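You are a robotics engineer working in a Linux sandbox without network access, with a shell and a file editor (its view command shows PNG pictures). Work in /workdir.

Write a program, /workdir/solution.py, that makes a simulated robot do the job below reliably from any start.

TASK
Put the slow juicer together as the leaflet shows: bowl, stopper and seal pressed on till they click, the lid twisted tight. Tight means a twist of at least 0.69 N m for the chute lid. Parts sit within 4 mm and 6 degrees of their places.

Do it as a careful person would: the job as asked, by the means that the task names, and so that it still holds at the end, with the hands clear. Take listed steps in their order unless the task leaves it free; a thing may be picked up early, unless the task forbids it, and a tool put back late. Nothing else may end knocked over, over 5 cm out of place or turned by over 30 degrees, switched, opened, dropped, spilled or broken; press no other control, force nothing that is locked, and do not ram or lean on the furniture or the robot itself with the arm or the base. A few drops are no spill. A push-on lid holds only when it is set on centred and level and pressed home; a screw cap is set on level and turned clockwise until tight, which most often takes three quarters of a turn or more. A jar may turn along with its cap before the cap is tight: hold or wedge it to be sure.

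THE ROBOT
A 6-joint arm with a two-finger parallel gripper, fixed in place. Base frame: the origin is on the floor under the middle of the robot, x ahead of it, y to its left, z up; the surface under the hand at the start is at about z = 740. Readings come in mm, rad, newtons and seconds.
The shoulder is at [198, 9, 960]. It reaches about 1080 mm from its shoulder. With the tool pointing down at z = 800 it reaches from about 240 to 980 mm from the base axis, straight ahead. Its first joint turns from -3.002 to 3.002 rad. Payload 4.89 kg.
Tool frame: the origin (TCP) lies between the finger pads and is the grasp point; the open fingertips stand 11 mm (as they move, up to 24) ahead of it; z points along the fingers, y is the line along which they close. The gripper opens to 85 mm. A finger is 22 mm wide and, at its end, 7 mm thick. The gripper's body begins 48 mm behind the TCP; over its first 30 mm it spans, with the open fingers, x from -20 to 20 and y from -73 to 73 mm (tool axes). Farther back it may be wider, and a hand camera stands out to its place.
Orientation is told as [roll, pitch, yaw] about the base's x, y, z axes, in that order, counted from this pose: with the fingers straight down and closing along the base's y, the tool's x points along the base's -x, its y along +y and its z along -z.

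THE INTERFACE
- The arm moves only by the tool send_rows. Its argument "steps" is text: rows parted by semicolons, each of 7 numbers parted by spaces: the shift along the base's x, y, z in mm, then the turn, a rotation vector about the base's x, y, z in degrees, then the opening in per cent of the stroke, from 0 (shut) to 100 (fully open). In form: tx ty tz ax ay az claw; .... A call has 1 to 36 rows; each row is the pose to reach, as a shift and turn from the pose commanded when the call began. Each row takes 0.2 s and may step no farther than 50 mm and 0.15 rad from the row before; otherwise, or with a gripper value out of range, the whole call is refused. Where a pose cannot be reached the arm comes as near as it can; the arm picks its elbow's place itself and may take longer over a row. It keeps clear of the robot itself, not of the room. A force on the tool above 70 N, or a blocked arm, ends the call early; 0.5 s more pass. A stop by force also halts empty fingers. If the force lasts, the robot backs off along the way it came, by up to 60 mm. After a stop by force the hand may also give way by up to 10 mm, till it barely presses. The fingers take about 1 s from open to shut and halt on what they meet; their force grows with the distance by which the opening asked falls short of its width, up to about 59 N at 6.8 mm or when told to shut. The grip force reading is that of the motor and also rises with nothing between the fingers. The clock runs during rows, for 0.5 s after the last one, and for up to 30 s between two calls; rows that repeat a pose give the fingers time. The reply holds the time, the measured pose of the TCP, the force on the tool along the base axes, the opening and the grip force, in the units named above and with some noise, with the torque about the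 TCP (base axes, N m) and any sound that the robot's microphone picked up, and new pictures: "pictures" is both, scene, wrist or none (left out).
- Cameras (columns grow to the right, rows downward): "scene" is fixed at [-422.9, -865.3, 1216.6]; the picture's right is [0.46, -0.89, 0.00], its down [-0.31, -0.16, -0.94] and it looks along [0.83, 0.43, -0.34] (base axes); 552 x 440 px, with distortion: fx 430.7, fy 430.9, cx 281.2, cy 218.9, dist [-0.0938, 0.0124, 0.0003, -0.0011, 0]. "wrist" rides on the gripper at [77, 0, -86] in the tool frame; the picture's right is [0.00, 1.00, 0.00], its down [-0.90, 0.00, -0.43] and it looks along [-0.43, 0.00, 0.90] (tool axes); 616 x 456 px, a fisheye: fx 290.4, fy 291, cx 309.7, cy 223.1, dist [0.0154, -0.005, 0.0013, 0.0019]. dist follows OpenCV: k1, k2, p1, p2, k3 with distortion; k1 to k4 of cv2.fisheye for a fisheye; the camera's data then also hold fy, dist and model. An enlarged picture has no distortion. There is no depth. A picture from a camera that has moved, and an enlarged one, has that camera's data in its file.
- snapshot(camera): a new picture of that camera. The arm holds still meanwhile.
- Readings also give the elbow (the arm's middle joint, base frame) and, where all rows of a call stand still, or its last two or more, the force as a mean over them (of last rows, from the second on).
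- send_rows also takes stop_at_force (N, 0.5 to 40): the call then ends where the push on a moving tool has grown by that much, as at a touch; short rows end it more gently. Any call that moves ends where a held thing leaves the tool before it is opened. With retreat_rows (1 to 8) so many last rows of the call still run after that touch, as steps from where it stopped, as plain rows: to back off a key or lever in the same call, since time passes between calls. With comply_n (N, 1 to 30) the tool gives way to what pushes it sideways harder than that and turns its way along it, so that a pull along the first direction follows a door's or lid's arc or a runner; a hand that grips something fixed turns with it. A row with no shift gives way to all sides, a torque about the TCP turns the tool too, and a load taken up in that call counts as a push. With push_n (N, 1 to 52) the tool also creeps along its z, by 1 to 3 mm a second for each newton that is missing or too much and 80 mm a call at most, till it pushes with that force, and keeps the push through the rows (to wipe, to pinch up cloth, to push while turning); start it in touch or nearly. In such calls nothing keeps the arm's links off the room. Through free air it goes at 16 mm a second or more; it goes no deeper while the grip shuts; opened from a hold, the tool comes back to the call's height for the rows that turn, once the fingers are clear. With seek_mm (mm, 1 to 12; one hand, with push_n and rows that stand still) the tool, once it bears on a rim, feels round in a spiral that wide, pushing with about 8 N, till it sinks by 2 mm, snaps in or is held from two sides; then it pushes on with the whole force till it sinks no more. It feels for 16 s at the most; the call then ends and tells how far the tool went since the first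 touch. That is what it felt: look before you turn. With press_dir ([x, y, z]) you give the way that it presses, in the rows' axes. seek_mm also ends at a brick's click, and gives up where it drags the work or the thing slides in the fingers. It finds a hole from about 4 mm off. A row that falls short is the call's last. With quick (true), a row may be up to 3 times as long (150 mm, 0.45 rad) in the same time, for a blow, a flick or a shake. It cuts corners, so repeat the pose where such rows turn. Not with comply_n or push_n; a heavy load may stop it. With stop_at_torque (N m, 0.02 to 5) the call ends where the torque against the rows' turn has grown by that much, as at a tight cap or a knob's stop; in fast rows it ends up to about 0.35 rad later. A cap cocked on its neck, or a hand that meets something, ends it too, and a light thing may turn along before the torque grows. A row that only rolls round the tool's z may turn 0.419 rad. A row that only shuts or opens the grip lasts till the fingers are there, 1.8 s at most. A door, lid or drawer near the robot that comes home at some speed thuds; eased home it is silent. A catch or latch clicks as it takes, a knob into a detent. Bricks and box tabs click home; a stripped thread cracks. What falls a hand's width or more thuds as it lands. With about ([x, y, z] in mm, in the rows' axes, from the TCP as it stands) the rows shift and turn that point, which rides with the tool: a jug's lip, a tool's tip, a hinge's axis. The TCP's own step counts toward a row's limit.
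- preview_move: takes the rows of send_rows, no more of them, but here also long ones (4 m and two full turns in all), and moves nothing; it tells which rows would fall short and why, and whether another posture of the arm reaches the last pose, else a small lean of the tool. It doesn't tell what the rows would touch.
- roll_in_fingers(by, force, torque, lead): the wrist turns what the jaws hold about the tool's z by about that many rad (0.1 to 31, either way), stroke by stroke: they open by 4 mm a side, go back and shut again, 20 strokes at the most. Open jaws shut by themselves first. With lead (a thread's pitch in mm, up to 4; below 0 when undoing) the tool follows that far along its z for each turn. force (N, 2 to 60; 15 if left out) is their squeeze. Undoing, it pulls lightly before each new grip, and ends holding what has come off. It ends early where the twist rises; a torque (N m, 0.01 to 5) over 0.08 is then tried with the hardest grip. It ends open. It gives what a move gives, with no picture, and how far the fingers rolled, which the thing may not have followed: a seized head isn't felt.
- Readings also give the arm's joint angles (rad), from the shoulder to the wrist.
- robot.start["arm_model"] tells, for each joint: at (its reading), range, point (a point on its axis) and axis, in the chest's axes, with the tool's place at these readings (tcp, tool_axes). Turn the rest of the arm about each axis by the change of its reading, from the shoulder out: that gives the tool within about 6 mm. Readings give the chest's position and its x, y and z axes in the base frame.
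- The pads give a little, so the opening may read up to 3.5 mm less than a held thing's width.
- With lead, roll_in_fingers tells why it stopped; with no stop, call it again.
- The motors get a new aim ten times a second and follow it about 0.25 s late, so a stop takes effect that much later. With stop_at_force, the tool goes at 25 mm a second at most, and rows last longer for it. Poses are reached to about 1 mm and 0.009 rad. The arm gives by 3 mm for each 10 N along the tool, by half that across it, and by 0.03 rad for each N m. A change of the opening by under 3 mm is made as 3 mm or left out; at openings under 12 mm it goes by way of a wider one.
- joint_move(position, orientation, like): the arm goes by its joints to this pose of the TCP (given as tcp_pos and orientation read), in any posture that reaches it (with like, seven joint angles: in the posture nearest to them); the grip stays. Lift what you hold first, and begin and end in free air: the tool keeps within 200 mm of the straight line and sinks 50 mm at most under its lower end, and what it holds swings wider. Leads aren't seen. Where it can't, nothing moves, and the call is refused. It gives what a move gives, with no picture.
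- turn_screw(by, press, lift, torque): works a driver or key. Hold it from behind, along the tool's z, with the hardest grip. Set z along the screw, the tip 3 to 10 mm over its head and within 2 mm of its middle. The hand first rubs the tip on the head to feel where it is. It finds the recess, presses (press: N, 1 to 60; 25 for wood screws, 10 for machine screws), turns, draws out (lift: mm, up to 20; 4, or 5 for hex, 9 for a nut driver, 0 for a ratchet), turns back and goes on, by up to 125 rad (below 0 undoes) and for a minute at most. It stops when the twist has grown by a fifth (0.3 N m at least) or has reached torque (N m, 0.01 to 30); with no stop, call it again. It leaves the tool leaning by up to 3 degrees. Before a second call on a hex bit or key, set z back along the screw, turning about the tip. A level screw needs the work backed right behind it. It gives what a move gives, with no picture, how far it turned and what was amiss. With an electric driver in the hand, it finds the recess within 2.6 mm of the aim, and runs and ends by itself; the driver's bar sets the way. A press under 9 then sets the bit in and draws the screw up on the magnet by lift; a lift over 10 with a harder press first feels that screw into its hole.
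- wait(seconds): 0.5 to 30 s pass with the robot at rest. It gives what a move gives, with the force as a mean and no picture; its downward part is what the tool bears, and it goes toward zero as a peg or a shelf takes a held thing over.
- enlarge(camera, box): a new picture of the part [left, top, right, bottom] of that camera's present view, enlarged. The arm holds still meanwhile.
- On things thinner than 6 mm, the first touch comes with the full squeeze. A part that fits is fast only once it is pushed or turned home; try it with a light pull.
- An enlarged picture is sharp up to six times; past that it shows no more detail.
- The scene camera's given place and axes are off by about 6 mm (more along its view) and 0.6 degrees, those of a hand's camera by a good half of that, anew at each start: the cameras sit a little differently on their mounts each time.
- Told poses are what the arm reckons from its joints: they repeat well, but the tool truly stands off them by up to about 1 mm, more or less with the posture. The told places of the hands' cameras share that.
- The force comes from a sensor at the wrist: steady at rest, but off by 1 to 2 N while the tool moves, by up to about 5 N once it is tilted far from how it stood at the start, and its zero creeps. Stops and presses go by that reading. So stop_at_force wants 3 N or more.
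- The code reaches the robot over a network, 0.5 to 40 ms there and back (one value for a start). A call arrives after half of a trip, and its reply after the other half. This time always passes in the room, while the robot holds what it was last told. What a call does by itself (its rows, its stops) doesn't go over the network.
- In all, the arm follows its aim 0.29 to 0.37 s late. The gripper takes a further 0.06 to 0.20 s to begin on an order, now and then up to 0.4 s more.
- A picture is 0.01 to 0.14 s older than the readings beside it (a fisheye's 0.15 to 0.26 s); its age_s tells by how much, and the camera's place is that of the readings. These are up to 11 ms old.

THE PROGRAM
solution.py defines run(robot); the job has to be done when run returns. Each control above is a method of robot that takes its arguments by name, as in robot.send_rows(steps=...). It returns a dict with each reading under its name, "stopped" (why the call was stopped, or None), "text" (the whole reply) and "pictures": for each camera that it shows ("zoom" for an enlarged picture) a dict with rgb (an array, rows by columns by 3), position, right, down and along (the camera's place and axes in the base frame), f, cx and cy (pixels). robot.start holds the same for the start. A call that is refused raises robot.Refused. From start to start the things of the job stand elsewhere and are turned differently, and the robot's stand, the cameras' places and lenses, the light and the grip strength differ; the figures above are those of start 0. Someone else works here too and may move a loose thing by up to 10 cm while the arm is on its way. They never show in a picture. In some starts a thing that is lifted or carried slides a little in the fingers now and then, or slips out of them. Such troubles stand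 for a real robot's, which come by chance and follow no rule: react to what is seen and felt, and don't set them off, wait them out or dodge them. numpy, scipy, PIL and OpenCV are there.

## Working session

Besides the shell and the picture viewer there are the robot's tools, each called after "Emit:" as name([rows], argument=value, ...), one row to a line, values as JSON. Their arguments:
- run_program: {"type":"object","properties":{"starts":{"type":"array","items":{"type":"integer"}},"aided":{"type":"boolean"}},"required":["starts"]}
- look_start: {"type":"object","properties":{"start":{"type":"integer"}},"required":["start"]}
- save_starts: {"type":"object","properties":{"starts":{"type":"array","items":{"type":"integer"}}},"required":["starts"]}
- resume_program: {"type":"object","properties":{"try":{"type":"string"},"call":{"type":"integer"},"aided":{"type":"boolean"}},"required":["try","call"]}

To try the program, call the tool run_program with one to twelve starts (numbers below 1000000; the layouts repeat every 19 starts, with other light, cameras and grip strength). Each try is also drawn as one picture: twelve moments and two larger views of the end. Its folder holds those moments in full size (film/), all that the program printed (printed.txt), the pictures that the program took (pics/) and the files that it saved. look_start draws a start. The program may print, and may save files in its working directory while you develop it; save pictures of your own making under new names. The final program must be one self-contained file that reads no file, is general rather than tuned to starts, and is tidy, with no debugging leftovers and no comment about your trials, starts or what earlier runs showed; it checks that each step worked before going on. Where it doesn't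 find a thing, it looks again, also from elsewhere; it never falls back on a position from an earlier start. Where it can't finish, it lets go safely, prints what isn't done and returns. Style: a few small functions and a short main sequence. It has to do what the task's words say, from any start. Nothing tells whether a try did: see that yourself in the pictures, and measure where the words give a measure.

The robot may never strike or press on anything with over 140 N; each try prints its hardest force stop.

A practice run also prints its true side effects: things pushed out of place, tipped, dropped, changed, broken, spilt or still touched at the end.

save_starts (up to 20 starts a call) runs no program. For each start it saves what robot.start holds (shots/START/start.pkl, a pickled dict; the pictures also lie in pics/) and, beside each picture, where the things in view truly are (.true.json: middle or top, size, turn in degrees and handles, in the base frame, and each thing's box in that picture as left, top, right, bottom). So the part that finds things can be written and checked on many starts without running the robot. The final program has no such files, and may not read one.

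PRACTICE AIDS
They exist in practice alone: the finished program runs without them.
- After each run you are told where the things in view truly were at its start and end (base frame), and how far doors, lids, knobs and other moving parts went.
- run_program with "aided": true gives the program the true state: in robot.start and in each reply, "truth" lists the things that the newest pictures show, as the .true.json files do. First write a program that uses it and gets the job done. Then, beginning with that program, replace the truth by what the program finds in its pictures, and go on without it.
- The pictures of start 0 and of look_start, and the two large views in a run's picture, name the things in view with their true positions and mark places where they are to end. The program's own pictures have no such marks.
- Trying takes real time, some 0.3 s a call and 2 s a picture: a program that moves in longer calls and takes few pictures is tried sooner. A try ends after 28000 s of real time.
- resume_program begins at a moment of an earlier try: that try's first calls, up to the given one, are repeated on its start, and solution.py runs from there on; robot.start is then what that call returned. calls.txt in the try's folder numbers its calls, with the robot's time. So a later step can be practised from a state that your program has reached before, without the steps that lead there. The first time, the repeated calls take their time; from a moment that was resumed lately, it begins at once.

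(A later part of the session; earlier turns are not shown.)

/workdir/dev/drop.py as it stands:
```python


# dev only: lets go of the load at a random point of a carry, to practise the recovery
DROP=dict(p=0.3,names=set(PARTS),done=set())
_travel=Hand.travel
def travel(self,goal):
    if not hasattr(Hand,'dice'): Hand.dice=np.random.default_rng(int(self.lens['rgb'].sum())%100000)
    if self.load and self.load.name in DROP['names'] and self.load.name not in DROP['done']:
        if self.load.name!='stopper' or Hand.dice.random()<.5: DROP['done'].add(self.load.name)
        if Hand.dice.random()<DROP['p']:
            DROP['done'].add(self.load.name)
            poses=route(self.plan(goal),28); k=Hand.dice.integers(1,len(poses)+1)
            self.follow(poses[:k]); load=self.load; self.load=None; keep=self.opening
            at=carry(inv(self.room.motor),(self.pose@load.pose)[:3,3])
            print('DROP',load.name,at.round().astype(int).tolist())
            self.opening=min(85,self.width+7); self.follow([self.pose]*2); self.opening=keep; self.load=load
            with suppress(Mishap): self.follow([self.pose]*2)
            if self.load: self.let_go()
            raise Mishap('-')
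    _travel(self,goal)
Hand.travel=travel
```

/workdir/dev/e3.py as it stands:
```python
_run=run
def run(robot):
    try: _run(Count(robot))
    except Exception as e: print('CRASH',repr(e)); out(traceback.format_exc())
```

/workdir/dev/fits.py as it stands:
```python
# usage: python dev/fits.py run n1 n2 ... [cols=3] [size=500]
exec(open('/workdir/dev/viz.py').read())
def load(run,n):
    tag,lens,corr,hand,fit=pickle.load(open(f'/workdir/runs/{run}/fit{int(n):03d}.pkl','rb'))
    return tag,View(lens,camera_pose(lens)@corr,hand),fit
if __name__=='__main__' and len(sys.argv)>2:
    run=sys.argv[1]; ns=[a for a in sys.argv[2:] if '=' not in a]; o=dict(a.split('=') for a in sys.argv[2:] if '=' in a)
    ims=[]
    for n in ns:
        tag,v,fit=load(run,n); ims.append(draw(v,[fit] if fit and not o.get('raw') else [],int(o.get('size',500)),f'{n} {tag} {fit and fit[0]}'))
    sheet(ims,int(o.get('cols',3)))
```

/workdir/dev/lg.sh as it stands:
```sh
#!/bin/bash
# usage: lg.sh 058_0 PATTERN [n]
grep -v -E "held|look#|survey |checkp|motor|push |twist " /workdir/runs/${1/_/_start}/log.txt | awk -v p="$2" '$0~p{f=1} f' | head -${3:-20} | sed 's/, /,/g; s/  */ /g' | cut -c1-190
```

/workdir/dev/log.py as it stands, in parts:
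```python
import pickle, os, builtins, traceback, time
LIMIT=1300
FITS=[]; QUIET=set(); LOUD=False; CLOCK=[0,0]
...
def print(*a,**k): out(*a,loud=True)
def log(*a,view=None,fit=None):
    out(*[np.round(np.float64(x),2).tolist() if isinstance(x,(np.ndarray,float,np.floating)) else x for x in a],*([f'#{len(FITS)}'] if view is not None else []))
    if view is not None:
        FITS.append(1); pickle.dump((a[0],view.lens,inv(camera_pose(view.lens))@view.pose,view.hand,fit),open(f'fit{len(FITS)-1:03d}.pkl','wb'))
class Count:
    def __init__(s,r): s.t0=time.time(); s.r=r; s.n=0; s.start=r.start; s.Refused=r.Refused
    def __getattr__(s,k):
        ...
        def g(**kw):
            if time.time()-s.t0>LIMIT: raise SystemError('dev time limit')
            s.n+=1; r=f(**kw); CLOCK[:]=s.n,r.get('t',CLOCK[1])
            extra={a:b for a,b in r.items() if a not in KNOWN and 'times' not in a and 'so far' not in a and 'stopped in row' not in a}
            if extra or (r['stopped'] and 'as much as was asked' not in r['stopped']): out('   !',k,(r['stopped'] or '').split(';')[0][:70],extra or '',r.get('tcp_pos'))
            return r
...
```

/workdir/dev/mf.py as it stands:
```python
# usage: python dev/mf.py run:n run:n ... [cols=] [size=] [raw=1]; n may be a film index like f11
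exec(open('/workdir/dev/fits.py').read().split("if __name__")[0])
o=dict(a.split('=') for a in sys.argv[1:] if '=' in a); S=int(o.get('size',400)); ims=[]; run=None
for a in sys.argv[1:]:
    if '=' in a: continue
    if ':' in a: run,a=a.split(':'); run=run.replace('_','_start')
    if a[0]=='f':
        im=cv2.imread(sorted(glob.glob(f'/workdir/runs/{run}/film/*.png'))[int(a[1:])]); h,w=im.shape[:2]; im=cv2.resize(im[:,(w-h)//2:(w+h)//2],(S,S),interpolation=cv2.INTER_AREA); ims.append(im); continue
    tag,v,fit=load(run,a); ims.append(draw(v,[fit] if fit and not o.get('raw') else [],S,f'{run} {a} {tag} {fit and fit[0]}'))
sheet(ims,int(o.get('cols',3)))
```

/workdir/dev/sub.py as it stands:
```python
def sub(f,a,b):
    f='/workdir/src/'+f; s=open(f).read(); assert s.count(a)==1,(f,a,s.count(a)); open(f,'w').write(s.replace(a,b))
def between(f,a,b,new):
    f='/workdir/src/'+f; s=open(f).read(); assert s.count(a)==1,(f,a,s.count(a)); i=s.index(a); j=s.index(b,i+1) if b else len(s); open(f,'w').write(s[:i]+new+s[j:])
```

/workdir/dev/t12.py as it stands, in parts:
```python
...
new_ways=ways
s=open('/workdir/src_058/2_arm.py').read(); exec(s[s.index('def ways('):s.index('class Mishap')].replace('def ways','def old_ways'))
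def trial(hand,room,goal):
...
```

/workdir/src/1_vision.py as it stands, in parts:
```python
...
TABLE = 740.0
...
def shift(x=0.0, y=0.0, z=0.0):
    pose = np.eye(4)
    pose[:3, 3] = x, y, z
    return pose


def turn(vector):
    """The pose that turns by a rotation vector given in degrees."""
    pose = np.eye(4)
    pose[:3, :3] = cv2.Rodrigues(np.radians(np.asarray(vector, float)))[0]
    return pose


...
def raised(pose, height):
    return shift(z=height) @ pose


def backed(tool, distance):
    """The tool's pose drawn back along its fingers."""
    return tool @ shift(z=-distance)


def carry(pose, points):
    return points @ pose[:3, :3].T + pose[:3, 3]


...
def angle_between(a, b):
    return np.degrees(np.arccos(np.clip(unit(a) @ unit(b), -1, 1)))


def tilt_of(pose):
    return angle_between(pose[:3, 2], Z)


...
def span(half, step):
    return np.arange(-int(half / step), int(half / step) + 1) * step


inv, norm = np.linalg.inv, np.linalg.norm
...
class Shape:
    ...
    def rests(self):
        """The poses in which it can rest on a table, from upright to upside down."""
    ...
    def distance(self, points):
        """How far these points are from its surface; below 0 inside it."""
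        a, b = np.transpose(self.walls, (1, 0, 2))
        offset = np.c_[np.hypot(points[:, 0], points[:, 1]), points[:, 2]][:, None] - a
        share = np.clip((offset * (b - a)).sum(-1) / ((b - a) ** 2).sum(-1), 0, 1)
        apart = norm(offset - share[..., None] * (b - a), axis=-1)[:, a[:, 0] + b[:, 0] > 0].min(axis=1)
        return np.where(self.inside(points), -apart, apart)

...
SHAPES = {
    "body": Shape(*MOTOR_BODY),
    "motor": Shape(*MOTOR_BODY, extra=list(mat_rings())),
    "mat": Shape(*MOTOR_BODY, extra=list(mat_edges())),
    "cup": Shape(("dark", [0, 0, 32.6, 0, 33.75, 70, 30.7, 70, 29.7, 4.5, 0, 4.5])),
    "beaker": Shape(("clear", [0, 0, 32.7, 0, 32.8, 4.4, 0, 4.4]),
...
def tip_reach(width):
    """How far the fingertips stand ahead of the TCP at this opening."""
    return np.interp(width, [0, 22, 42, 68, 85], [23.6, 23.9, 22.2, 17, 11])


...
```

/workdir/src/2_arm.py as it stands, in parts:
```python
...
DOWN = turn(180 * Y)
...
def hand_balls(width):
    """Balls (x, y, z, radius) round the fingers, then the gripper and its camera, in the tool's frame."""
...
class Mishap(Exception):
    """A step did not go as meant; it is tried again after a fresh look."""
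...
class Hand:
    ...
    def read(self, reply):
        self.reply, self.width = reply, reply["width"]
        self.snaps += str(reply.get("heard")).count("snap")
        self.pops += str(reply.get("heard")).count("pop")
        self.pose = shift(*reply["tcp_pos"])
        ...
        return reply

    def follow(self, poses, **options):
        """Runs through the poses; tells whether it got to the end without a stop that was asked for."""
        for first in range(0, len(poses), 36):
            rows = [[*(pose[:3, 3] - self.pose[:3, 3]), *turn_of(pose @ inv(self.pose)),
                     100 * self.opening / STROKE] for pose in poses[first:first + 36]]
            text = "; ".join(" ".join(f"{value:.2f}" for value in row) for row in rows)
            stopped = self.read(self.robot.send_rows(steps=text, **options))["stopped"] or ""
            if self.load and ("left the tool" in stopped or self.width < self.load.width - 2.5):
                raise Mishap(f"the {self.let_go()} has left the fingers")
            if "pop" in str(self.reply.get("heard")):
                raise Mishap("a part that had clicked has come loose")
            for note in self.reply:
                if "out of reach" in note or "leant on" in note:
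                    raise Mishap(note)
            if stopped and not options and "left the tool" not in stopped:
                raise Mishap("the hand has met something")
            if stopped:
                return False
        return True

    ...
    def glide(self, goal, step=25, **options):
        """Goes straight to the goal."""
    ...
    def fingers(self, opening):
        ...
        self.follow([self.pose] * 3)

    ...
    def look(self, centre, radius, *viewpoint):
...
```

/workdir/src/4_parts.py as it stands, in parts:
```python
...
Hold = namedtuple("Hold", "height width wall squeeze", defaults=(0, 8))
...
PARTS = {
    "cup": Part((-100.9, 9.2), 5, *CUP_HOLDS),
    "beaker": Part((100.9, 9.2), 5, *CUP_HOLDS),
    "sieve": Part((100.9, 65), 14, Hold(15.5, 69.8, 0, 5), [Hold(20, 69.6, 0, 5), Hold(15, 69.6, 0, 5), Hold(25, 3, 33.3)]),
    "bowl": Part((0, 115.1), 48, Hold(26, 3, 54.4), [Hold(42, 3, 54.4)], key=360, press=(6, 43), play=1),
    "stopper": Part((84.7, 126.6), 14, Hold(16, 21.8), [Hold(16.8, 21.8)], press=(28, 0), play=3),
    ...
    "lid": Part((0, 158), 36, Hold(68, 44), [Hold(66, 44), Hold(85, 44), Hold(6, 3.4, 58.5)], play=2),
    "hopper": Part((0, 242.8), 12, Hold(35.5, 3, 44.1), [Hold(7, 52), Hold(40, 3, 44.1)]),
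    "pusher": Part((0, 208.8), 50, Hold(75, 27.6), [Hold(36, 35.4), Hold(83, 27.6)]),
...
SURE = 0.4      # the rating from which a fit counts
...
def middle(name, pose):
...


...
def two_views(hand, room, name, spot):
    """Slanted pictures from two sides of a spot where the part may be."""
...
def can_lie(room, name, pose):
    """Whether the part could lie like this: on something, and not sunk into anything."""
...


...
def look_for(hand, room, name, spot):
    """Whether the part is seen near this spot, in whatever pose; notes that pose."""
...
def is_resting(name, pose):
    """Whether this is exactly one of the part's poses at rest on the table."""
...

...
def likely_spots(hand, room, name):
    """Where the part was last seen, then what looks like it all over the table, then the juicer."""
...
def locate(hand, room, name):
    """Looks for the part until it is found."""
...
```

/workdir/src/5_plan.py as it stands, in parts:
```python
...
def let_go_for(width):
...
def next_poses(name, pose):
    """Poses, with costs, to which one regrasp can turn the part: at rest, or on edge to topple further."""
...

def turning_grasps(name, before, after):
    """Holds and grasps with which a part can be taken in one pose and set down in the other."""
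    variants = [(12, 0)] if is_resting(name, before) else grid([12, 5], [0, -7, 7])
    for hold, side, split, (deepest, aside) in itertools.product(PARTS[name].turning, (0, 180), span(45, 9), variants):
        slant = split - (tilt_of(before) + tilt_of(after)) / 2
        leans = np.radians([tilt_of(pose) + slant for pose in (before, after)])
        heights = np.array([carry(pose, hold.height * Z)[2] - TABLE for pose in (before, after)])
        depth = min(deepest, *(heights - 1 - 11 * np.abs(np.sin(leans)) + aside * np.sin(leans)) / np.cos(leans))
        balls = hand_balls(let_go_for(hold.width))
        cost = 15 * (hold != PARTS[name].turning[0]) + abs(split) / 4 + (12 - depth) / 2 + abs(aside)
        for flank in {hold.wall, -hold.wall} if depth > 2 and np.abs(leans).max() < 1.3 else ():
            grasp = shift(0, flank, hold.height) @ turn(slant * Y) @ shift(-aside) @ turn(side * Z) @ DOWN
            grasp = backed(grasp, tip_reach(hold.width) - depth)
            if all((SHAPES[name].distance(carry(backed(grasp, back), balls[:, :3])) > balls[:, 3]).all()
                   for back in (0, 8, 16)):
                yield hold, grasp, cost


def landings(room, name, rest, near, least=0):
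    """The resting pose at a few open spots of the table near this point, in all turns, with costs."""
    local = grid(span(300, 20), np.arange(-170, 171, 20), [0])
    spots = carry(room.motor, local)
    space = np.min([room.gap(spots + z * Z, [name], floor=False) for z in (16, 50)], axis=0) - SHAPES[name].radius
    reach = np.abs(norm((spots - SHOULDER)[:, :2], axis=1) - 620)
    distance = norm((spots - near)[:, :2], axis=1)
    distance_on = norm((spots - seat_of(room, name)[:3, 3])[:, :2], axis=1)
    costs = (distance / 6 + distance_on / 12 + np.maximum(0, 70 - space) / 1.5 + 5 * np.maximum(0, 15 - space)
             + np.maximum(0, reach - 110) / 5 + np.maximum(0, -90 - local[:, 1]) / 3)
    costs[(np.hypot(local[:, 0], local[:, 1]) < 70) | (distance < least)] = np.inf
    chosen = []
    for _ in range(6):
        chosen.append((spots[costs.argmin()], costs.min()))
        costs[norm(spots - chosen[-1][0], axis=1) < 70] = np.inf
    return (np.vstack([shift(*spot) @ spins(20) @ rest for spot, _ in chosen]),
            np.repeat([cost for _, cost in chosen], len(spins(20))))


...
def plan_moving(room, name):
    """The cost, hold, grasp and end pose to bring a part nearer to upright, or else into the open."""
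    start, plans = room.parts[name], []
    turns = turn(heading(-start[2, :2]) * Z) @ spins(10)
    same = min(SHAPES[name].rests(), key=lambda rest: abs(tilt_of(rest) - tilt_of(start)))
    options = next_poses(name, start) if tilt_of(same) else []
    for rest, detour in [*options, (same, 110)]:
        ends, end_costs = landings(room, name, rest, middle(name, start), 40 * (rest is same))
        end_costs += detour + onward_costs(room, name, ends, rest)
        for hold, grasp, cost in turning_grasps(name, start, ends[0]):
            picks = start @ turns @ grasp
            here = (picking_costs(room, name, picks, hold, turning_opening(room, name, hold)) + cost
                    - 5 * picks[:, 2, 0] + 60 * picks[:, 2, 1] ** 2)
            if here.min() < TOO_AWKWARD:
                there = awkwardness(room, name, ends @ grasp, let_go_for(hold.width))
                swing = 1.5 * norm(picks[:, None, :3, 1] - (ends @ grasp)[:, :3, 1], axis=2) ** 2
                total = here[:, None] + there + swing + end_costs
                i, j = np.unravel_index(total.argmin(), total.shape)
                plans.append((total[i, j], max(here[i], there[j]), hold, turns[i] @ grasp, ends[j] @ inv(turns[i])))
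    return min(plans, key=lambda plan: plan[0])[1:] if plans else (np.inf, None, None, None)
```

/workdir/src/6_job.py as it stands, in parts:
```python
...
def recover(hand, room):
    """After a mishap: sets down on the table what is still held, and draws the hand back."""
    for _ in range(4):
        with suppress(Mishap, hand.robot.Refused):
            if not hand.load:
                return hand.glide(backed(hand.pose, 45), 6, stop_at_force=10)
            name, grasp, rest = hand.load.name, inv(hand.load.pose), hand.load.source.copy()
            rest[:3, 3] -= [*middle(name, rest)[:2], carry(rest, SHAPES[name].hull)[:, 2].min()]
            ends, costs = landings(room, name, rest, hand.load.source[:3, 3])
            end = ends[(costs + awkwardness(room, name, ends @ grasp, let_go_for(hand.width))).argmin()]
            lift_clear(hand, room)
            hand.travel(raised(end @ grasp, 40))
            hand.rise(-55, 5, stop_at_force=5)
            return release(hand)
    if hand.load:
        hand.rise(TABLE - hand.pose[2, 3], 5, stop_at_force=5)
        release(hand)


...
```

Emit:
run_program(starts=[0,1,10,11,13,14,35,38])

```text
start 0: the program ran to its end; ended at 998 s after 414 calls; force stops 0; side effects: none; picture: runs/064_start0/film.png
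truly, at the start (base frame, mm): 
truly, at the end (base frame, mm): juice beaker middle [324.0, -579.0, 784.0], turned 34.0 degrees; pulp cup middle [467.0, -438.0, 784.0], turned 73.0 degrees; froth sieve middle [325.0, -578.0, 819.0], turned -149.0 degrees; wiper frame middle [397.0, -510.0, 892.0], turned -124.0 degrees; strainer basket middle [303.0, -858.0, 781.0], turned -65.0 degrees; auger middle [450.0, -301.0, 770.0], turned 48.0 degrees; hopper middle [540.0, -577.0, 762.0], turned -82.0 degrees; pusher middle [448.0, -701.0, 763.0], turned 88.0 degrees; juicer bowl middle [395.0, -510.0, 881.0], turned -135.0 degrees; spout stopper middle [336.0, -569.0, 881.0], turned -157.0 degrees; shaft seal middle [396.0, -509.0, 869.0], turned 0.0 degrees; chute lid middle [718.0, -476.0, 789.0], turned 110.0 degrees; leaflet middle [565.0, -819.0, 873.0], turned -135.0 degrees; scrap tray middle [78.0, -863.0, 752.0], turned -135.0 degrees; juicer motor middle [396.0, -509.0, 821.0], turned -135.0 degrees; grit sieve middle [-39.0, -979.0, 906.0], turned -135.0 degrees
DROP cup [-143, -32, 62]
cup: -
DROP beaker [203, -81, 32]
beaker: -
DROP basket [50, 34, 204]
basket: -
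CRASH SystemError('dev time limit')

start 1: the program ran to its end; ended at 1013 s after 492 calls; force stops 0; side effects: none; picture: runs/064_start1/film.png
truly, at the start (base frame, mm): 
truly, at the end (base frame, mm): juice beaker middle [466.0, -510.0, 784.0], turned 140.0 degrees; pulp cup middle [607.0, -368.0, 784.0], turned -151.0 degrees; froth sieve middle [466.0, -510.0, 819.0], turned 128.0 degrees; wiper frame middle [537.0, -439.0, 892.0], turned -122.0 degrees; strainer basket middle [538.0, -439.0, 899.0], turned -160.0 degrees; auger middle [537.0, -439.0, 906.0], turned 45.0 degrees; hopper middle [542.0, -452.0, 1004.0], turned 175.0 degrees; pusher middle [562.0, -475.0, 1015.0], turned 76.0 degrees; juicer bowl middle [537.0, -439.0, 881.0], turned -135.0 degrees; spout stopper middle [477.0, -499.0, 881.0], turned 148.0 degrees; chute lid middle [537.0, -439.0, 946.0], turned -69.0 degrees; juicer motor middle [537.0, -439.0, 821.0], turned -135.0 degrees; leaflet middle [706.0, -749.0, 873.0], turned -135.0 degrees
DROP bowl [-156, -19, 185]
bowl: -
DROP stopper [71, -133, 24]
stopper: -
DROP pusher [16, 24, 324]
pusher: -
CRASH SystemError('dev time limit')

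start 10: the program ran to its end; ended at 1097 s after 531 calls; force stops 0; side effects: none; picture: runs/064_start10/film.png
truly, at the start (base frame, mm): 
truly, at the end (base frame, mm): juice beaker middle [395.0, -510.0, 784.0], turned -162.0 degrees; pulp cup middle [537.0, -368.0, 784.0], turned 164.0 degrees; froth sieve middle [396.0, -510.0, 819.0], turned -147.0 degrees; wiper frame middle [468.0, -439.0, 892.0], turned -106.0 degrees; strainer basket middle [467.0, -439.0, 899.0], turned -38.0 degrees; auger middle [467.0, -439.0, 906.0], turned 46.0 degrees; hopper middle [467.0, -439.0, 1005.0], turned -39.0 degrees; pusher middle [466.0, -440.0, 994.0], turned 152.0 degrees; juicer bowl middle [466.0, -439.0, 881.0], turned -135.0 degrees; spout stopper middle [406.0, -498.0, 881.0], turned -169.0 degrees; chute lid middle [467.0, -439.0, 946.0], turned 28.0 degrees; juicer motor middle [467.0, -439.0, 821.0], turned -135.0 degrees
DROP cup [-152, -48, 31]
cup: -
DROP beaker [206, 114, 125]
beaker: -
DROP stopper [66, -139, 43]
stopper: -
DROP seal [-48, -92, 205]
seal: -
The juicer is put together.

start 11: the program ran to its end; ended at 961 s after 414 calls; force stops 0; side effects: none; picture: runs/064_start11/film.png
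truly, at the start (base frame, mm): 
truly, at the end (base frame, mm): juice beaker middle [464.0, -439.0, 784.0], turned -2.0 degrees; pulp cup middle [607.0, -297.0, 784.0], turned 120.0 degrees; froth sieve middle [464.0, -440.0, 819.0], turned 143.0 degrees; wiper frame middle [538.0, -369.0, 892.0], turned -110.0 degrees; strainer basket middle [538.0, -368.0, 899.0], turned 170.0 degrees; auger middle [408.0, -224.0, 770.0], turned -130.0 degrees; hopper middle [652.0, -459.0, 762.0], turned -113.0 degrees; pusher middle [545.0, -570.0, 785.0], turned 154.0 degrees; juicer bowl middle [537.0, -368.0, 881.0], turned -135.0 degrees; spout stopper middle [477.0, -428.0, 881.0], turned 169.0 degrees; chute lid middle [922.0, -397.0, 789.0], turned 80.0 degrees; juicer motor middle [537.0, -368.0, 821.0], turned -135.0 degrees
DROP beaker [165, -135, 31]
beaker: -
DROP bowl [-184, 31, 125]
bowl: -
CRASH SystemError('dev time limit')

start 13: the program ran to its end; ended at 1011 s after 451 calls; force stops 0; side effects: none; picture: runs/064_start13/film.png
truly, at the start (base frame, mm): 
truly, at the end (base frame, mm): juice beaker middle [538.0, -579.0, 784.0], turned -105.0 degrees; pulp cup middle [678.0, -436.0, 784.0], turned 83.0 degrees; froth sieve middle [539.0, -578.0, 819.0], turned 131.0 degrees; wiper frame middle [609.0, -510.0, 892.0], turned -26.0 degrees; strainer basket middle [608.0, -509.0, 899.0], turned -30.0 degrees; auger middle [609.0, -509.0, 906.0], turned -135.0 degrees; hopper middle [752.0, -573.0, 762.0], turned -146.0 degrees; pusher middle [629.0, -680.0, 785.0], turned 31.0 degrees; juicer bowl middle [607.0, -510.0, 881.0], turned -135.0 degrees; spout stopper middle [548.0, -569.0, 881.0], turned -111.0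 degrees; chute lid middle [764.0, -398.0, 817.0], turned -39.0 degrees; juicer motor middle [608.0, -509.0, 821.0], turned -135.0 degrees; scrap tray middle [290.0, -863.0, 752.0], turned -135.0 degrees; filter lid middle [173.0, -979.0, 929.0], turned -135.0 degrees; grit sieve middle [173.0, -979.0, 906.0], turned -135.0 degrees
lid: the lid is not where it was
DROP cup [-179, -109, 37]
cup: -
DROP sieve [101, 0, 94]
sieve: -
DROP stopper [26, -189, 64]
stopper: -
stopper: the stopper has left the fingers
DROP frame [251, -5, 49]
frame: -
DROP lid [-116, 76, 216]
lid: -
CRASH SystemError('dev time limit')

start 14: the program ran to its end; ended at 1068 s after 489 calls; force stops 0; side effects: none; picture: runs/064_start14/film.png
truly, at the start (base frame, mm): 
truly, at the end (base frame, mm): juice beaker middle [396.0, -580.0, 784.0], turned -23.0 degrees; pulp cup middle [538.0, -437.0, 784.0], turned 38.0 degrees; froth sieve middle [395.0, -581.0, 819.0], turned 126.0 degrees; wiper frame middle [466.0, -510.0, 892.0], turned -34.0 degrees; strainer basket middle [577.0, -660.0, 780.0], turned 88.0 degrees; auger middle [432.0, -333.0, 770.0], turned -152.0 degrees; hopper middle [608.0, -563.0, 762.0], turned 174.0 degrees; pusher middle [229.0, -792.0, 785.0], turned -135.0 degrees; juicer bowl middle [466.0, -510.0, 881.0], turned -135.0 degrees; spout stopper middle [406.0, -569.0, 881.0], turned 21.0 degrees; shaft seal middle [467.0, -509.0, 869.0], turned 76.0 degrees; chute lid middle [870.0, -537.0, 789.0], turned 129.0 degrees; leaflet middle [639.0, -799.0, 873.0], turned -133.0 degrees; juicer motor middle [467.0, -509.0, 821.0], turned -135.0 degrees
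cup: the cup has left the fingers
DROP stopper [4, -139, 125]
stopper: -
stopper: the stopper has left the fingers
DROP basket [81, 138, 50]
basket: -
CRASH SystemError('dev time limit')

start 35: the program ran to its end; ended at 630 s after 131 calls; force stops 0; side effects: sj hopper is still touched; picture: runs/064_start35/film.png
truly, at the start (base frame, mm): 
truly, at the end (base frame, mm): 
lid: the lid is not where it was
DROP hopper [-101, 148, 10]
hopper: -
hopper: the hopper has shifted in the fingers
CRASH SystemError('dev time limit')

start 38: the program ran to its end; ended at 1079 s after 511 calls; force stops 0; side effects: sj lid is still touched; picture: runs/064_start38/film.png
truly, at the start (base frame, mm): 
truly, at the end (base frame, mm): juice beaker middle [326.0, -580.0, 784.0], turned -5.0 degrees; pulp cup middle [468.0, -438.0, 784.0], turned 58.0 degrees; froth sieve middle [327.0, -580.0, 819.0], turned 177.0 degrees; wiper frame middle [397.0, -510.0, 892.0], turned -136.0 degrees; strainer basket middle [396.0, -510.0, 899.0], turned 154.0 degrees; auger middle [396.0, -509.0, 906.0], turned 45.0 degrees; hopper middle [540.0, -577.0, 762.0], turned -82.0 degrees; pusher middle [448.0, -679.0, 763.0], turned 102.0 degrees; juicer bowl middle [395.0, -510.0, 881.0], turned -135.0 degrees; spout stopper middle [336.0, -569.0, 881.0], turned -155.0 degrees; chute lid middle [396.0, -509.0, 998.0], turned 80.0 degrees; juicer motor middle [396.0, -509.0, 821.0], turned -135.0 degrees; leaflet middle [565.0, -819.0, 873.0], turned -135.0 degrees
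DROP cup [-243, -146, 65]
cup: -
DROP sieve [108, -112, 76]
sieve: -
DROP seal [-50, -127, 68]
seal: -
DROP basket [147, 101, 144]
basket: -
CRASH SystemError('dev time limit')
```

```bash
cd /workdir; uptime; for r in 064_start11 064_start38 058_start16 055_start51; do ls -l --time-style=+%s runs/$r/ck_*.pkl | awk '{print $6, $7}' | sed 's/runs.*ck_//; s/.pkl//' | sort -k2,2n | awk 'NR==1{t=$1} {printf "%s:%d ", $2, $1-t} END{print ""}'; done; grep -c tumbled runs/064_start*/log.txt | tr '\n' ' '; ps aux --sort=-%cpu | head -4 | cut -c1-150
```

```text
 20:06:53 up 15:09,  0 users,  load average: 0.36, 2.75, 3.34
27:0 49:50 69:76 98:135 124:184 139:220 240:786 326:952 363:1021 385:1074 408:1126 
27:0 41:48 94:258 117:295 134:321 168:377 206:462 285:601 301:625 345:708 371:753 385:774 475:1057 500:1117 
27:0 98:295 111:327 147:443 179:558 187:579 212:633 226:681 279:1171 281:1180 299:1218 369:1388 382:1414 424:1585 446:1638 467:1693 491:1756 540:1940 562:2010 587:2100 
27:0 73:146 95:194 117:245 158:345 244:503 283:572 307:621 327:668 349:722 399:906 422:998 443:1066 
runs/064_start0/log.txt:6 runs/064_start1/log.txt:2 runs/064_start10/log.txt:0 runs/064_start11/log.txt:4 runs/064_start13/log.txt:3 runs/064_start14/log.txt:2 runs/064_start35/log.txt:12 runs/064_start38/log.txt:2 USER       PID %CPU %MEM    VSZ   RSS TTY      STAT START   TIME COMMAND
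root         1  0.4  0.3  65696 13708 ?        S<Ll 04:57   4:13 /process_api --firecracker-init --addr 0.0.0.0:2024 --max-ws-buffer-size 32768 --bloc
root     10044  0.3  0.0      0     0 ?        I    15:51   0:50 [kdamond.0]
```

```bash
cd /workdir; dev/lg.sh 064_35 "" 60 | cut -c1-150 | tail -42
```

```text
 73 199.3 look hopper table_fits [0.21,0.19,0.08,0.08] [-43.09,155.54,-220.71] [-24.63,157.03,33.95] 57.37 #14
 73 199.3 look hopper tumbled_fits [0.21,0.2,0.19,0.18] [-43.09,155.54,-220.71] [-24.63,157.03,33.95] 57.37 #16
 75 232.3 wide hopper 0.14 [50.54,198.95,33.51] #18
 75 232.3 wide hopper 0.14 [-99.04,10.78,22.0] #19
 77 239.1 wide hopper 0.37 [414.96,-153.15,33.51] #20
 81 249.7 look hopper table_fits [0.15,0.12,0.11,0.1] [445.9,-195.25,-220.27] [444.33,-214.25,33.51] 60.05 #21
 81 249.7 look hopper tumbled_fits [0.15,0.12,0.11,0.1] [445.9,-195.25,-220.27] [444.33,-214.25,33.51] 60.05 #23
 81 249.7 wide hopper 0.32 [345.71,-71.8,33.51] #25
 83 278.9 wide hopper 0.41 [355.53,254.48,33.51] #26
 87 287.9 look hopper table_fits [0.08,0.06,0.04,0.02] [389.6,209.93,-220.27] [389.49,228.99,33.51] 60.05 #27
 87 287.9 look hopper tumbled_fits [0.1,0.08,0.06,0.04] [418.49,276.9,-181.39] [408.89,276.9,41.61] 154.13 #29
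 87 287.9 wide hopper 0.28 [355.92,237.31,33.51] #31
 89 319.4 wide hopper 0.1 [154.71,191.23,33.51] #32
 89 319.4 wide hopper 0.09 [96.82,11.08,22.0] #33
 91 325.0 wide hopper 0.09 [-167.16,314.11,22.0] #34
 91 325.0 wide hopper 0.07 [-175.34,322.53,22.0] #35
 93 330.7 wide hopper 0.27 [-137.47,-38.03,33.51] #36
 93 330.7 wide hopper 0.2 [-250.35,-31.71,33.51] #37
 95 336.7 wide hopper 0.41 [110.03,-111.75,33.51] #38
 99 347.7 look hopper table_fits [0.16,0.15,0.14] [85.98,-67.89,-220.27] [85.53,-48.84,33.51] 60.05 #39
 99 347.7 look hopper tumbled_fits [0.16,0.15,0.14,0.14] [85.98,-67.89,-220.27] [85.53,-48.84,33.51] 60.05 #41
 99 347.7 wide hopper 0.38 [129.16,-119.52,33.51] #43
 103 381.3 look hopper table_fits [0.14,0.12,0.1,0.1] [140.98,-167.33,-220.27] [156.93,-177.78,33.51] 60.05 #44
 103 381.3 look hopper tumbled_fits [0.14,0.12,0.11,0.1] [140.98,-167.33,-220.27] [156.93,-177.78,33.51] 60.05 #46
 107 413.5 look hopper seat_fits [0.01,0.01,0.01] [-0.44,-0.29,-0.66] [-0.24,-0.12,264.14] 0.67 #48
 107 413.5 look hopper table_fits [0.01,0.01,0.01] [-0.44,-0.29,-0.66] [-0.24,-0.12,264.14] 0.67 #50
 107 413.5 look hopper tumbled_fits [0.01,0.01,0.01] [-0.44,-0.29,-0.66] [-0.24,-0.12,264.14] 0.67 #52
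 111 448.9 look hopper table_fits [0.08,0.06,0.06,0.06] [420.23,210.64,-220.27] [420.32,229.7,33.51] 60.05 #54
 111 448.9 look hopper tumbled_fits [0.08,0.06,0.06,0.06] [420.23,210.64,-220.27] [420.32,229.7,33.51] 60.05 #56
 115 487.2 look hopper table_fits [0.16,0.14,0.12,0.12] [100.68,-66.96,-220.27] [99.11,-47.97,33.51] 60.05 #58
 115 487.2 look hopper tumbled_fits [0.16,0.14,0.12,0.12] [100.68,-66.96,-220.27] [99.11,-47.97,33.51] 60.05 #60
 119 523.6 look hopper table_fits [0.18,0.14,0.14,0.13] [138.03,-60.15,-220.27] [130.86,-42.49,33.51] 60.05 #62
 119 523.6 look hopper tumbled_fits [0.18,0.14,0.14,0.13] [138.03,-60.15,-220.27] [130.86,-42.49,33.51] 60.05 #64
 123 561.5 look hopper table_fits [0.17,0.12,0.11,0.11] [386.48,-92.72,-220.27] [395.86,-76.13,33.51] 60.05 #66
 123 561.5 look hopper tumbled_fits [0.17,0.16,0.12,0.11] [386.48,-92.72,-220.27] [395.86,-76.13,33.51] 60.05 #68
 127 594.1 look hopper table_fits [0.11,0.11,0.1,0.08] [295.42,-60.23,-220.27] [279.42,-49.88,33.51] 60.05 #70
 127 594.1 look hopper tumbled_fits [0.11,0.11,0.1,0.08] [295.42,-60.23,-220.27] [279.42,-49.88,33.51] 60.05 #72
 131 629.8 look hopper table_fits [0.09,0.08,0.07,0.07] [438.3,244.07,-198.8] [438.3,244.07,22.0] 180.0 #74
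 131 629.8 look hopper tumbled_fits [0.09,0.09,0.08,0.07] [438.3,244.07,-198.8] [438.3,244.07,22.0] 180.0 #76
 131 629.8 CRASH SystemError('dev time limit')
 131 629.8 Traceback (most recent call last):
 File "solution.py",line 1693,in run
```

```bash
cd /workdir; sed -i 's/time.time()/time.process_time()/g; s/LIMIT=1300/LIMIT=900/' dev/log.py; dev/lg.sh 064_35 "" 20 | cut -c1-170 | head -19; python3 dev/mf.py 064_35:14 15 18 size=330 cols=4 2>&1 | tail -1
```

```text
 27 56.2 turning lid 40.41 [85,44,0,8] [-25.8,-36.87,-34.98] [-38.97,-22.5,-60.0] 0.0 0.0 [-241.88,167.65,0.0]
 29 90.4 see lid 0.03 [-14.89,-17.4,0.0] 0.0 #1
 29 90.4 lid: the lid is not where it was
 34 97.8 look lid table_fits [0.54,0.51,0.5,0.49] [-225.18,234.87,-158.0] [-225.18,234.87,48.5] 0.0 #2
 34 97.8 turning hopper 15.52 [40,3,44.1,8] [0.0,0.0,-25.02] [-0.0,0.0,20.0] 0.0 0.0 [9.27,-9.42,0.0]
 36 117.4 see hopper 0.85 [-0.31,-0.89,0.0] 0.01 #4
 39 122.8 see hopper 0.84 [-0.2,0.58,0.0] 1.88 #5
 44 127.8 gripped hopper 0.9 [0.36,2.48,0.0] [0.59,0.88,0.35] 7.5 36.9 #6
 46 129.6 gauge hopper 0.9 0.26 0.37 [-6.11,0.72,13.61] [0.35,-7.7,0.06] 5.6 #7
 47 133.0 DROP hopper [-101,148,10]
 49 135.6 hopper: -
 54 145.6 look hopper table_fits [0.92,0.92,0.92,0.91] [-101.69,142.76,-243.7] [-101.6,142.57,21.1] 0.56 #8
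 54 145.6 turning hopper 15.41 [40,3,44.1,8] [-0.05,-0.28,-30.38] [-0.1,0.26,20.0] 0.56 0.0 [4.12,-6.39,0.9]
 56 171.9 see hopper 0.86 [-0.24,0.46,0.0] 0.4 #10
 59 177.3 see hopper 0.71 [0.28,0.77,0.0] 0.47 #11
 64 182.0 gripped hopper 0.88 [0.87,2.0,0.0] [0.04,2.1,1.66] 7.2 36.7 #12
 66 183.7 gauge hopper 0.88 0.23 0.26 [-3.93,0.4,15.16] [-0.52,-3.45,-0.04] 4.8 #13
 66 183.7 hopper: the hopper has shifted in the fingers
 73 199.3 look hopper table_fits [0.21,0.19,0.08,0.08] [-43.09,155.54,-220.71] [-24.63,157.03,33.95] 57.37 #14
```

```bash
cd /workdir; python3 dev/mf.py 064_35:4 6 7 13 14 15 18 f11 size=330 cols=4 2>&1 | tail -1; sed -n '66,73p' runs/064_start35/calls.txt | tr '\n' ';'; grep -A3 -E "^ *66 " runs/064_start35/log.txt | cut -c1-120 | tail -3
```

```text
66 183.7 s enlarge;67 185.4 s send_rows;68 189.6 s send_rows;69 192.7 s send_rows;70 194.2 s send_rows;71 194.2 s enlarge;72 199.3 s send_rows;73 199.3 s enlarge;  73  199.3 look hopper table_fits [0.21, 0.19, 0.08, 0.08] [-43.09, 155.54, -220.71] [-24.63, 157.03, 33.95] 57.37 #14
  73  199.3 look# #15
  73  199.3 look hopper tumbled_fits [0.21, 0.2, 0.19, 0.18] [-43.09, 155.54, -220.71] [-24.63, 157.03, 33.95] 57.37 #16
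```

View /workdir/pics/g.png

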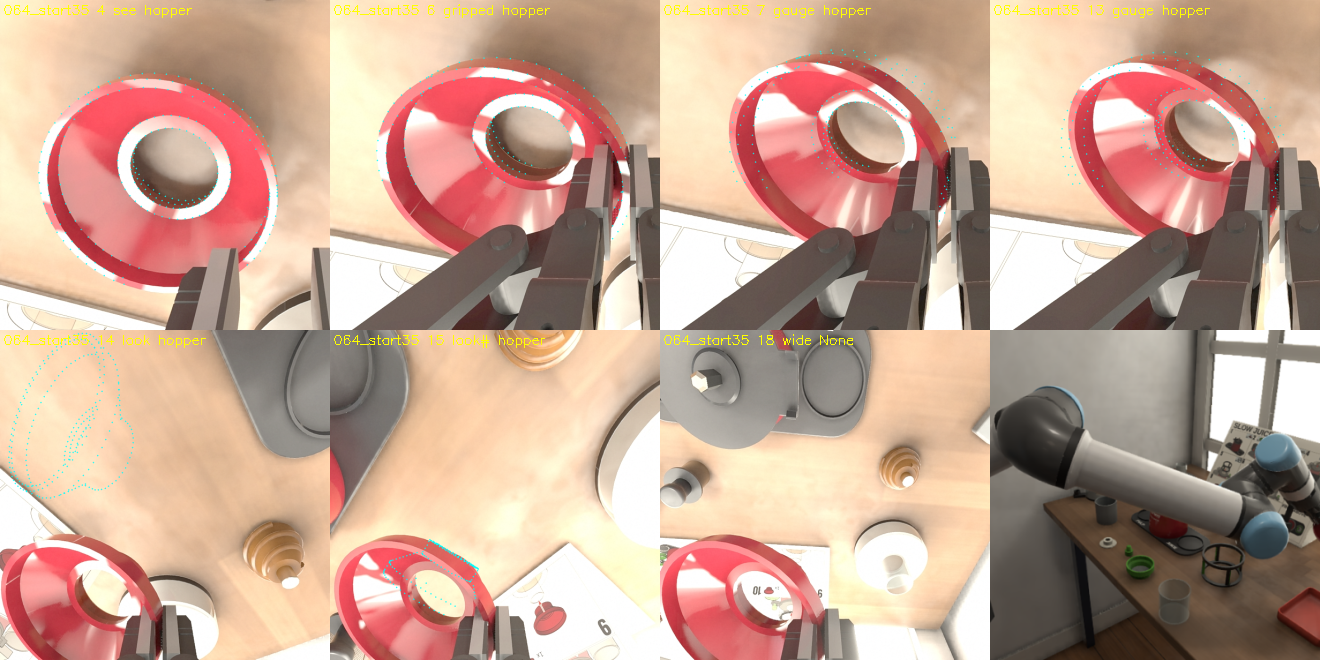

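```bash
cd /workdir; cat > dev/t17.py <<'E'
exec(open('/workdir/dev/lib.py').read())
from collections import Counter
for name in PARTS:
    out=[]
    for r in SHAPES[name].rests():
        s=raised(r,TABLE); opts=next_poses(name,s) if tilt_of(r)>1 else [(r,0)]
        for e,_ in opts:
            c=Counter(h.height for h,g,k in turning_grasps(name,s,raised(e,TABLE))); out.append(f'{tilt_of(r):.0f}>{tilt_of(e):.0f}:'+','.join(f'{h}x{n}' for h,n in c.items()))
    print(name,*out)
E
python3 dev/t17.py > /tmp/before.txt; cat > /tmp/ed.py <<'E'
exec(open('/workdir/dev/sub.py').read())
sub('5_plan.py','if tilt_of(same) else []','if tilt_of(same) > 1 else []')
sub('2_arm.py','self.width < self.load.width - 2.5):','self.width < min(self.load.width - 2.5, self.opening + 1.5)):')
sub('6_job.py','''                return hand.glide(backed(hand.pose, 45), 6, stop_at_force=10)
''','''                hand.glide(backed(hand.pose, 45), 6, stop_at_force=10)
                return hand.fingers(let_go_for(hand.width))
''')
between('5_plan.py','def turning_grasps(','def landings(','''def fits_round(name, hold, grasp):
    """Whether the open fingers pass the part on their way in, and shut on nothing but the hold."""
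    def clear(width, back):
        balls = hand_balls(width)
        return (SHAPES[name].distance(carry(backed(grasp, back), balls[:, :3])) - balls[:, 3]).min()
    return all(clear(let_go_for(hold.width), back) > 0 for back in (0, 8, 16)) and clear(hold.width, 0) > -2.6


def turning_grasps(name, before, after):
    """Holds and grasps with which a part can be taken in one pose and set down in the other."""
    on_level = is_resting(name, before)
    for hold, side, split in itertools.product(PARTS[name].turning, (0, 180), span(45, 9)):
        slant = split - (tilt_of(before) + tilt_of(after)) / 2
        leans = np.radians([tilt_of(pose) + slant for pose in (before, after)])
        heights = np.array([carry(pose, hold.height * Z)[2] - TABLE for pose in (before, after)])
        for flank, aside in itertools.product({hold.wall, -hold.wall}, [0] if on_level else [0, -7, 7]):
            deepest = min(12, *(heights - 1 - 11 * np.abs(np.sin(leans)) + aside * np.sin(leans)) / np.cos(leans))
            for depth in np.arange(deepest, 2, -4) if np.abs(leans).max() < 1.3 else ():
                grasp = shift(0, flank, hold.height) @ turn(slant * Y) @ shift(-aside) @ turn(side * Z) @ DOWN
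                grasp = backed(grasp, tip_reach(hold.width) - depth)
                if fits_round(name, hold, grasp):
                    yield hold, grasp, 15 * (hold != PARTS[name].turning[0]) + abs(split) / 4 + 12 - depth + abs(aside)
                    if on_level:
                        break


''')
E
python3 /tmp/ed.py; python3 dev/t17.py > /tmp/after.txt; diff /tmp/before.txt /tmp/after.txt | grep '^[<>]' | sort -s -k2,2 | cut -c1-230
```

```text
< auger 0>0:20x22,53x4 110>0:20x10,53x4 110>10:20x10,53x6 110>10:20x10,53x6 180>110:20x18
> auger 0>0:20x22,53x22 110>0:20x10,53x4 110>10:20x10,53x6 110>10:20x10,53x6 180>110:20x18
< basket 0>0:67x44 80>0:12x4,67x20 180>80:12x10
> basket 0>0:67x44 80>0:12x4,67x16 180>80:12x10
< hopper 0>0:40x28 60>0:40x20 180>80:7x10 180>80:7x10 180>68:7x10 180>68:7x10
> hopper 0>0:40x44 60>0:40x28 180>80:7x10 180>80:7x10 180>68:7x8 180>68:7x8
< lid 0>0:66x22,85x22 90>0:66x14,85x14 125>90:66x8,85x12,6x16 125>25:66x10,85x10 125>25:66x10,85x10 125>13:66x10,85x10 125>13:66x10,85x10 180>90:6x20 180>125:6x36
> lid 0>0:66x22,85x22 90>0:66x14,85x14 125>90:66x8,85x12,6x12 125>25:66x10,85x10 125>25:66x10,85x10 125>13:66x10,85x10 125>13:66x10,85x10 180>90:6x16 180>125:6x32
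< pusher 0>0:36x22,83x22 84>0:36x14,83x14 180>84:36x10
> pusher 0>0:36x2,83x22 84>0:36x4,83x14 180>84:36x10
< seal 0>0:9x8 180>68:1.5x10 180>68:1.5x10
> seal 0>0:9x14 180>68:1.5x10 180>68:1.5x10
```

```bash
cd /workdir; cat > /tmp/ed.py <<'E'
exec(open('/workdir/dev/sub.py').read())
sub('5_plan.py','abs(split) / 4 + 12 - depth + abs(aside)','abs(split) / 4 + (12 - depth) / 2 + abs(aside)')
sub('4_parts.py','Hold(40, 3, 44.1)','Hold(39, 3, 44.1)')
E
python3 /tmp/ed.py; python3 - <<'E'
exec(open('/workdir/dev/lib.py').read())
for r in SHAPES['hopper'].rests()[:2]:
    s=raised(r,TABLE); print([(round(angle_between(g[:3,2],-Z)),round(carry(g,tip_reach(3)*Z)[2]),round(k)) for h,g,k in turning_grasps('hopper',s,shift(z=TABLE))][::4])
E
for a in "064_0 DROP.basket 9" "064_1 DROP.pusher 9" "064_13 DROP.lid 9" "064_14 DROP.basket 7" "064_11 DROP.bowl 9"; do dev/lg.sh $a | grep -v -E " see | gauge |Traceback|File" | cut -c1-150; echo; done
```

```text
[(45, 36, 30), (27, 35, 26), (9, 31, 19), (9, 31, 19), (27, 35, 26), (45, 36, 30), (36, 36, 28), (18, 35, 24), (0, 31, 17), (18, 35, 24), (36, 36, 28)]
[(39, 36, 21), (21, 35, 21), (3, 31, 24), (39, 36, 21), (21, 35, 21), (3, 31, 24)]
 389 849.3 DROP basket [50,34,204]
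 391 852.0 basket: -
 396 861.6 look basket seat_fits [0.1,0.09,0.09,0.08] [0.29,0.26,-0.19] [0.13,0.04,158.31] 0.43 #114
 396 861.6 look basket table_fits [0.1,0.09,0.09,0.08] [0.29,0.26,-0.19] [0.13,0.04,158.31] 0.43 #116
 396 861.6 look basket tumbled_fits [0.21,0.2,0.19,0.18] [12.19,-3.37,-10.39] [10.71,-4.94,148.05] 3.4 #118
 398 896.1 wide basket 0.16 [51.89,104.63,36.5] #120
 400 906.7 wide basket 0.46 [259.03,-198.84,40.45] #121
 404 917.5 look basket table_fits [0.18,0.17,0.16,0.14] [318.21,-254.07,-87.93] [325.28,-218.83,40.45] 79.93 #122
 404 917.5 look basket tumbled_fits [0.18,0.17,0.16,0.15] [318.21,-254.07,-87.93] [325.28,-218.83,40.45] 79.93 #124

 484 965.5 DROP pusher [16,24,324]
 486 968.2 pusher: -
 491 978.7 look pusher seat_fits [0.04,0.04,0.04,0.03] [-2.02,-2.62,20.75] [-0.6,-1.16,273.26] 2.67 #130
 491 978.7 look pusher table_fits [0.04,0.04,0.04,0.03] [-2.02,-2.62,20.75] [-0.6,-1.16,273.26] 2.67 #132
 491 978.7 look pusher tumbled_fits [0.36,0.3,0.26,0.25] [31.4,5.19,64.67] [8.76,42.62,273.53] 89.92 #134
 492 1013.0 CRASH SystemError('dev time limit')
 try: _run(Count(robot))

 440 948.8 DROP lid [-116,76,216]
 441 950.1 ! send_rows {'heard': 'thud'} [741.3,-476.8,1048.1]
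 442 951.4 lid: -
 447 965.0 look lid table_fits [0.13,0.12,0.12,0.11] [-197.46,10.99,-97.76] [-179.75,56.13,59.95] 90.35 #127
 447 965.0 look lid tumbled_fits [0.13,0.12,0.12,0.12] [-197.46,10.99,-97.76] [-179.75,56.13,59.95] 90.35 #129
 449 998.0 wide lid 0.25 [-195.87,37.78,45.09] #131
 449 998.0 wide lid 0.24 [-196.18,35.68,45.09] #132
 451 1011.0 wide lid 0.07 [141.02,-18.53,59.95] #133
 451 1011.0 wide lid 0.06 [420.35,-71.39,59.95] #134

 481 1037.5 DROP basket [81,138,50]
 483 1040.3 basket: -
 488 1049.8 look basket table_fits [0.73,0.71,0.7,0.39] [58.87,164.53,-87.93] [28.85,184.29,40.45] 79.93 #142
 488 1049.8 turning basket 18.36 [12,73,0,8] [-4.42,21.51,-168.39] [37.26,-44.4,-140.0] 79.93 0.0 [-60.42,-11.87,-3.95]
 489 1067.6 CRASH SystemError('dev time limit')

 137 278.6 DROP bowl [-184,31,125]
 139 281.7 bowl: -
 144 293.4 look bowl table_fits [0.15,0.13,0.12,0.12] [-127.42,-6.67,-59.13] [-150.14,5.01,55.63] 90.76 #34
 144 293.4 look bowl tumbled_fits [0.17,0.15,0.13,0.12] [-141.06,2.11,-65.77] [-163.87,10.1,57.63] 71.05 #36
 146 328.3 wide bowl 0.11 [-121.03,83.69,25.55] #38
 146 328.3 wide bowl 0.1 [-161.96,12.7,25.55] #39
 148 336.9 wide bowl 0.07 [218.98,-27.61,55.63] #40
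 152 351.1 wide bowl 0.12 [0.25,9.45,25.55] #41
 156 366.1 wide bowl 0.19 [-125.09,-25.83,55.63] #42
```

```bash
cd /workdir; sed -i 's/Hold(39, 3, 44.1)/Hold(46.5, 3, 44.1)/' src/4_parts.py; python3 dev/mf.py 064_13:129 130 131 064_1:134 135 064_11:36 37 42 size=330 cols=4 2>&1 | tail -1; dev/lg.sh 064_11 "156.*wide bowl" 12 | grep -v -E " see | gauge |Traceback|File" | cut -c1-150
```

```text
 156 366.1 wide bowl 0.19 [-125.09,-25.83,55.63] #42
 156 366.1 wide bowl 0.18 [-193.14,18.89,55.63] #43
 158 373.8 wide bowl 0.17 [49.93,-367.37,25.55] #44
 162 386.1 look bowl seat_fits [0.18,0.15,0.11,0.1] [0.29,0.02,-1.44] [0.45,-0.21,139.21] 0.63 #45
 162 386.1 look bowl table_fits [0.18,0.15,0.11,0.1] [0.29,0.02,-1.44] [0.45,-0.21,139.21] 0.63 #47
 162 386.1 look bowl tumbled_fits [0.33,0.19,0.19,0.18] [-0.12,0.32,-1.36] [0.07,-0.69,88.21] 177.7 #49
 166 423.6 look bowl tumbled_fits [0.4,0.21,0.2,0.17] [-144.5,0.87,-62.61] [-166.87,7.74,62.74] 66.37 #51
 170 460.3 look bowl tumbled_fits [0.58,0.16,0.12,0.11] [-145.65,3.45,-64.09] [-168.23,9.66,61.22] 66.42 #53
 170 460.3 turning bowl 1.46 [42,3,54.4,8] [-11.94,21.06,29.56] [0.0,-42.21,-0.0] 66.42 0.0 [79.35,78.72,-35.67]
 181 505.3 gripped bowl 0.56 [-0.01,-0.11,0.0] [-1.08,0.98,0.89] 5.2 55.2 #57
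```

View /workdir/pics/g.png

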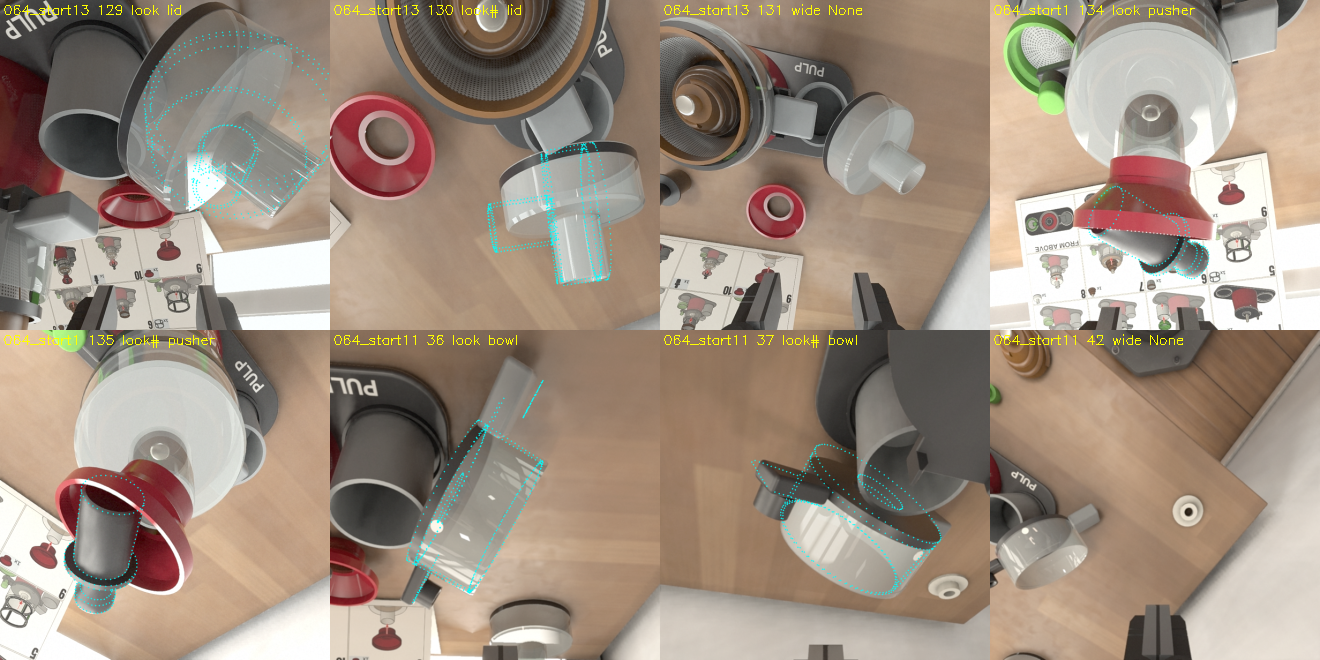

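```bash
cd /workdir; cat > /tmp/ed.py <<'E'
exec(open('/workdir/dev/sub.py').read())
between('4_parts.py','def look_for(','def is_resting(','''def look_for(hand, room, name, spot):
    """The rating and pose of the part's best fit near this spot, however it lies."""
    views, found = two_views(hand, room, name, spot), [(0, None)]
    room.parts.pop(name, None)
    for search, enough in (seat_fits, 0.45), (table_fits, 0.53), (tumbled_fits, 0):
        for pose in search(views, room, name, spot):
            if search is seat_fits or can_lie(room, name, pose):
                rating = np.mean([view.rating(SHAPES[name], pose, room.wood) for view in views])
                found.append((rating + 0.04 * is_resting(name, pose), pose))
        rating, pose = max(found, key=lambda s: s[0])
        if rating > enough:
            break
    if rating > 0: log("look", name, search.__name__, np.sort([s[0] for s in found[1:]])[::-1][:3], carry(inv(room.motor), middle(name, pose)), tilt_of(pose), view=views[0], fit=(name, pose)); log("look#", view=views[1], fit=(name, pose))
    return rating, pose


''')
between('4_parts.py','def locate(',None,'''def locate(hand, room, name):
    """Looks for the part until it is found; a doubtful fit gets a second look."""
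    for spot in likely_spots(hand, room, name):
        with suppress(Mishap):
            rating, pose = look_for(hand, room, name, spot)
            if 0.75 * SURE < rating <= SURE:
                rating, pose = look_for(hand, room, name, middle(name, pose))
            if rating > SURE:
                room.parts[name] = pose
                return
    raise Mishap(f"the {name} is not found")
''')
E
python3 /tmp/ed.py; ./build.sh dev/log.py dev/e3.py dev/drop.py
```

```text
(no output)
```

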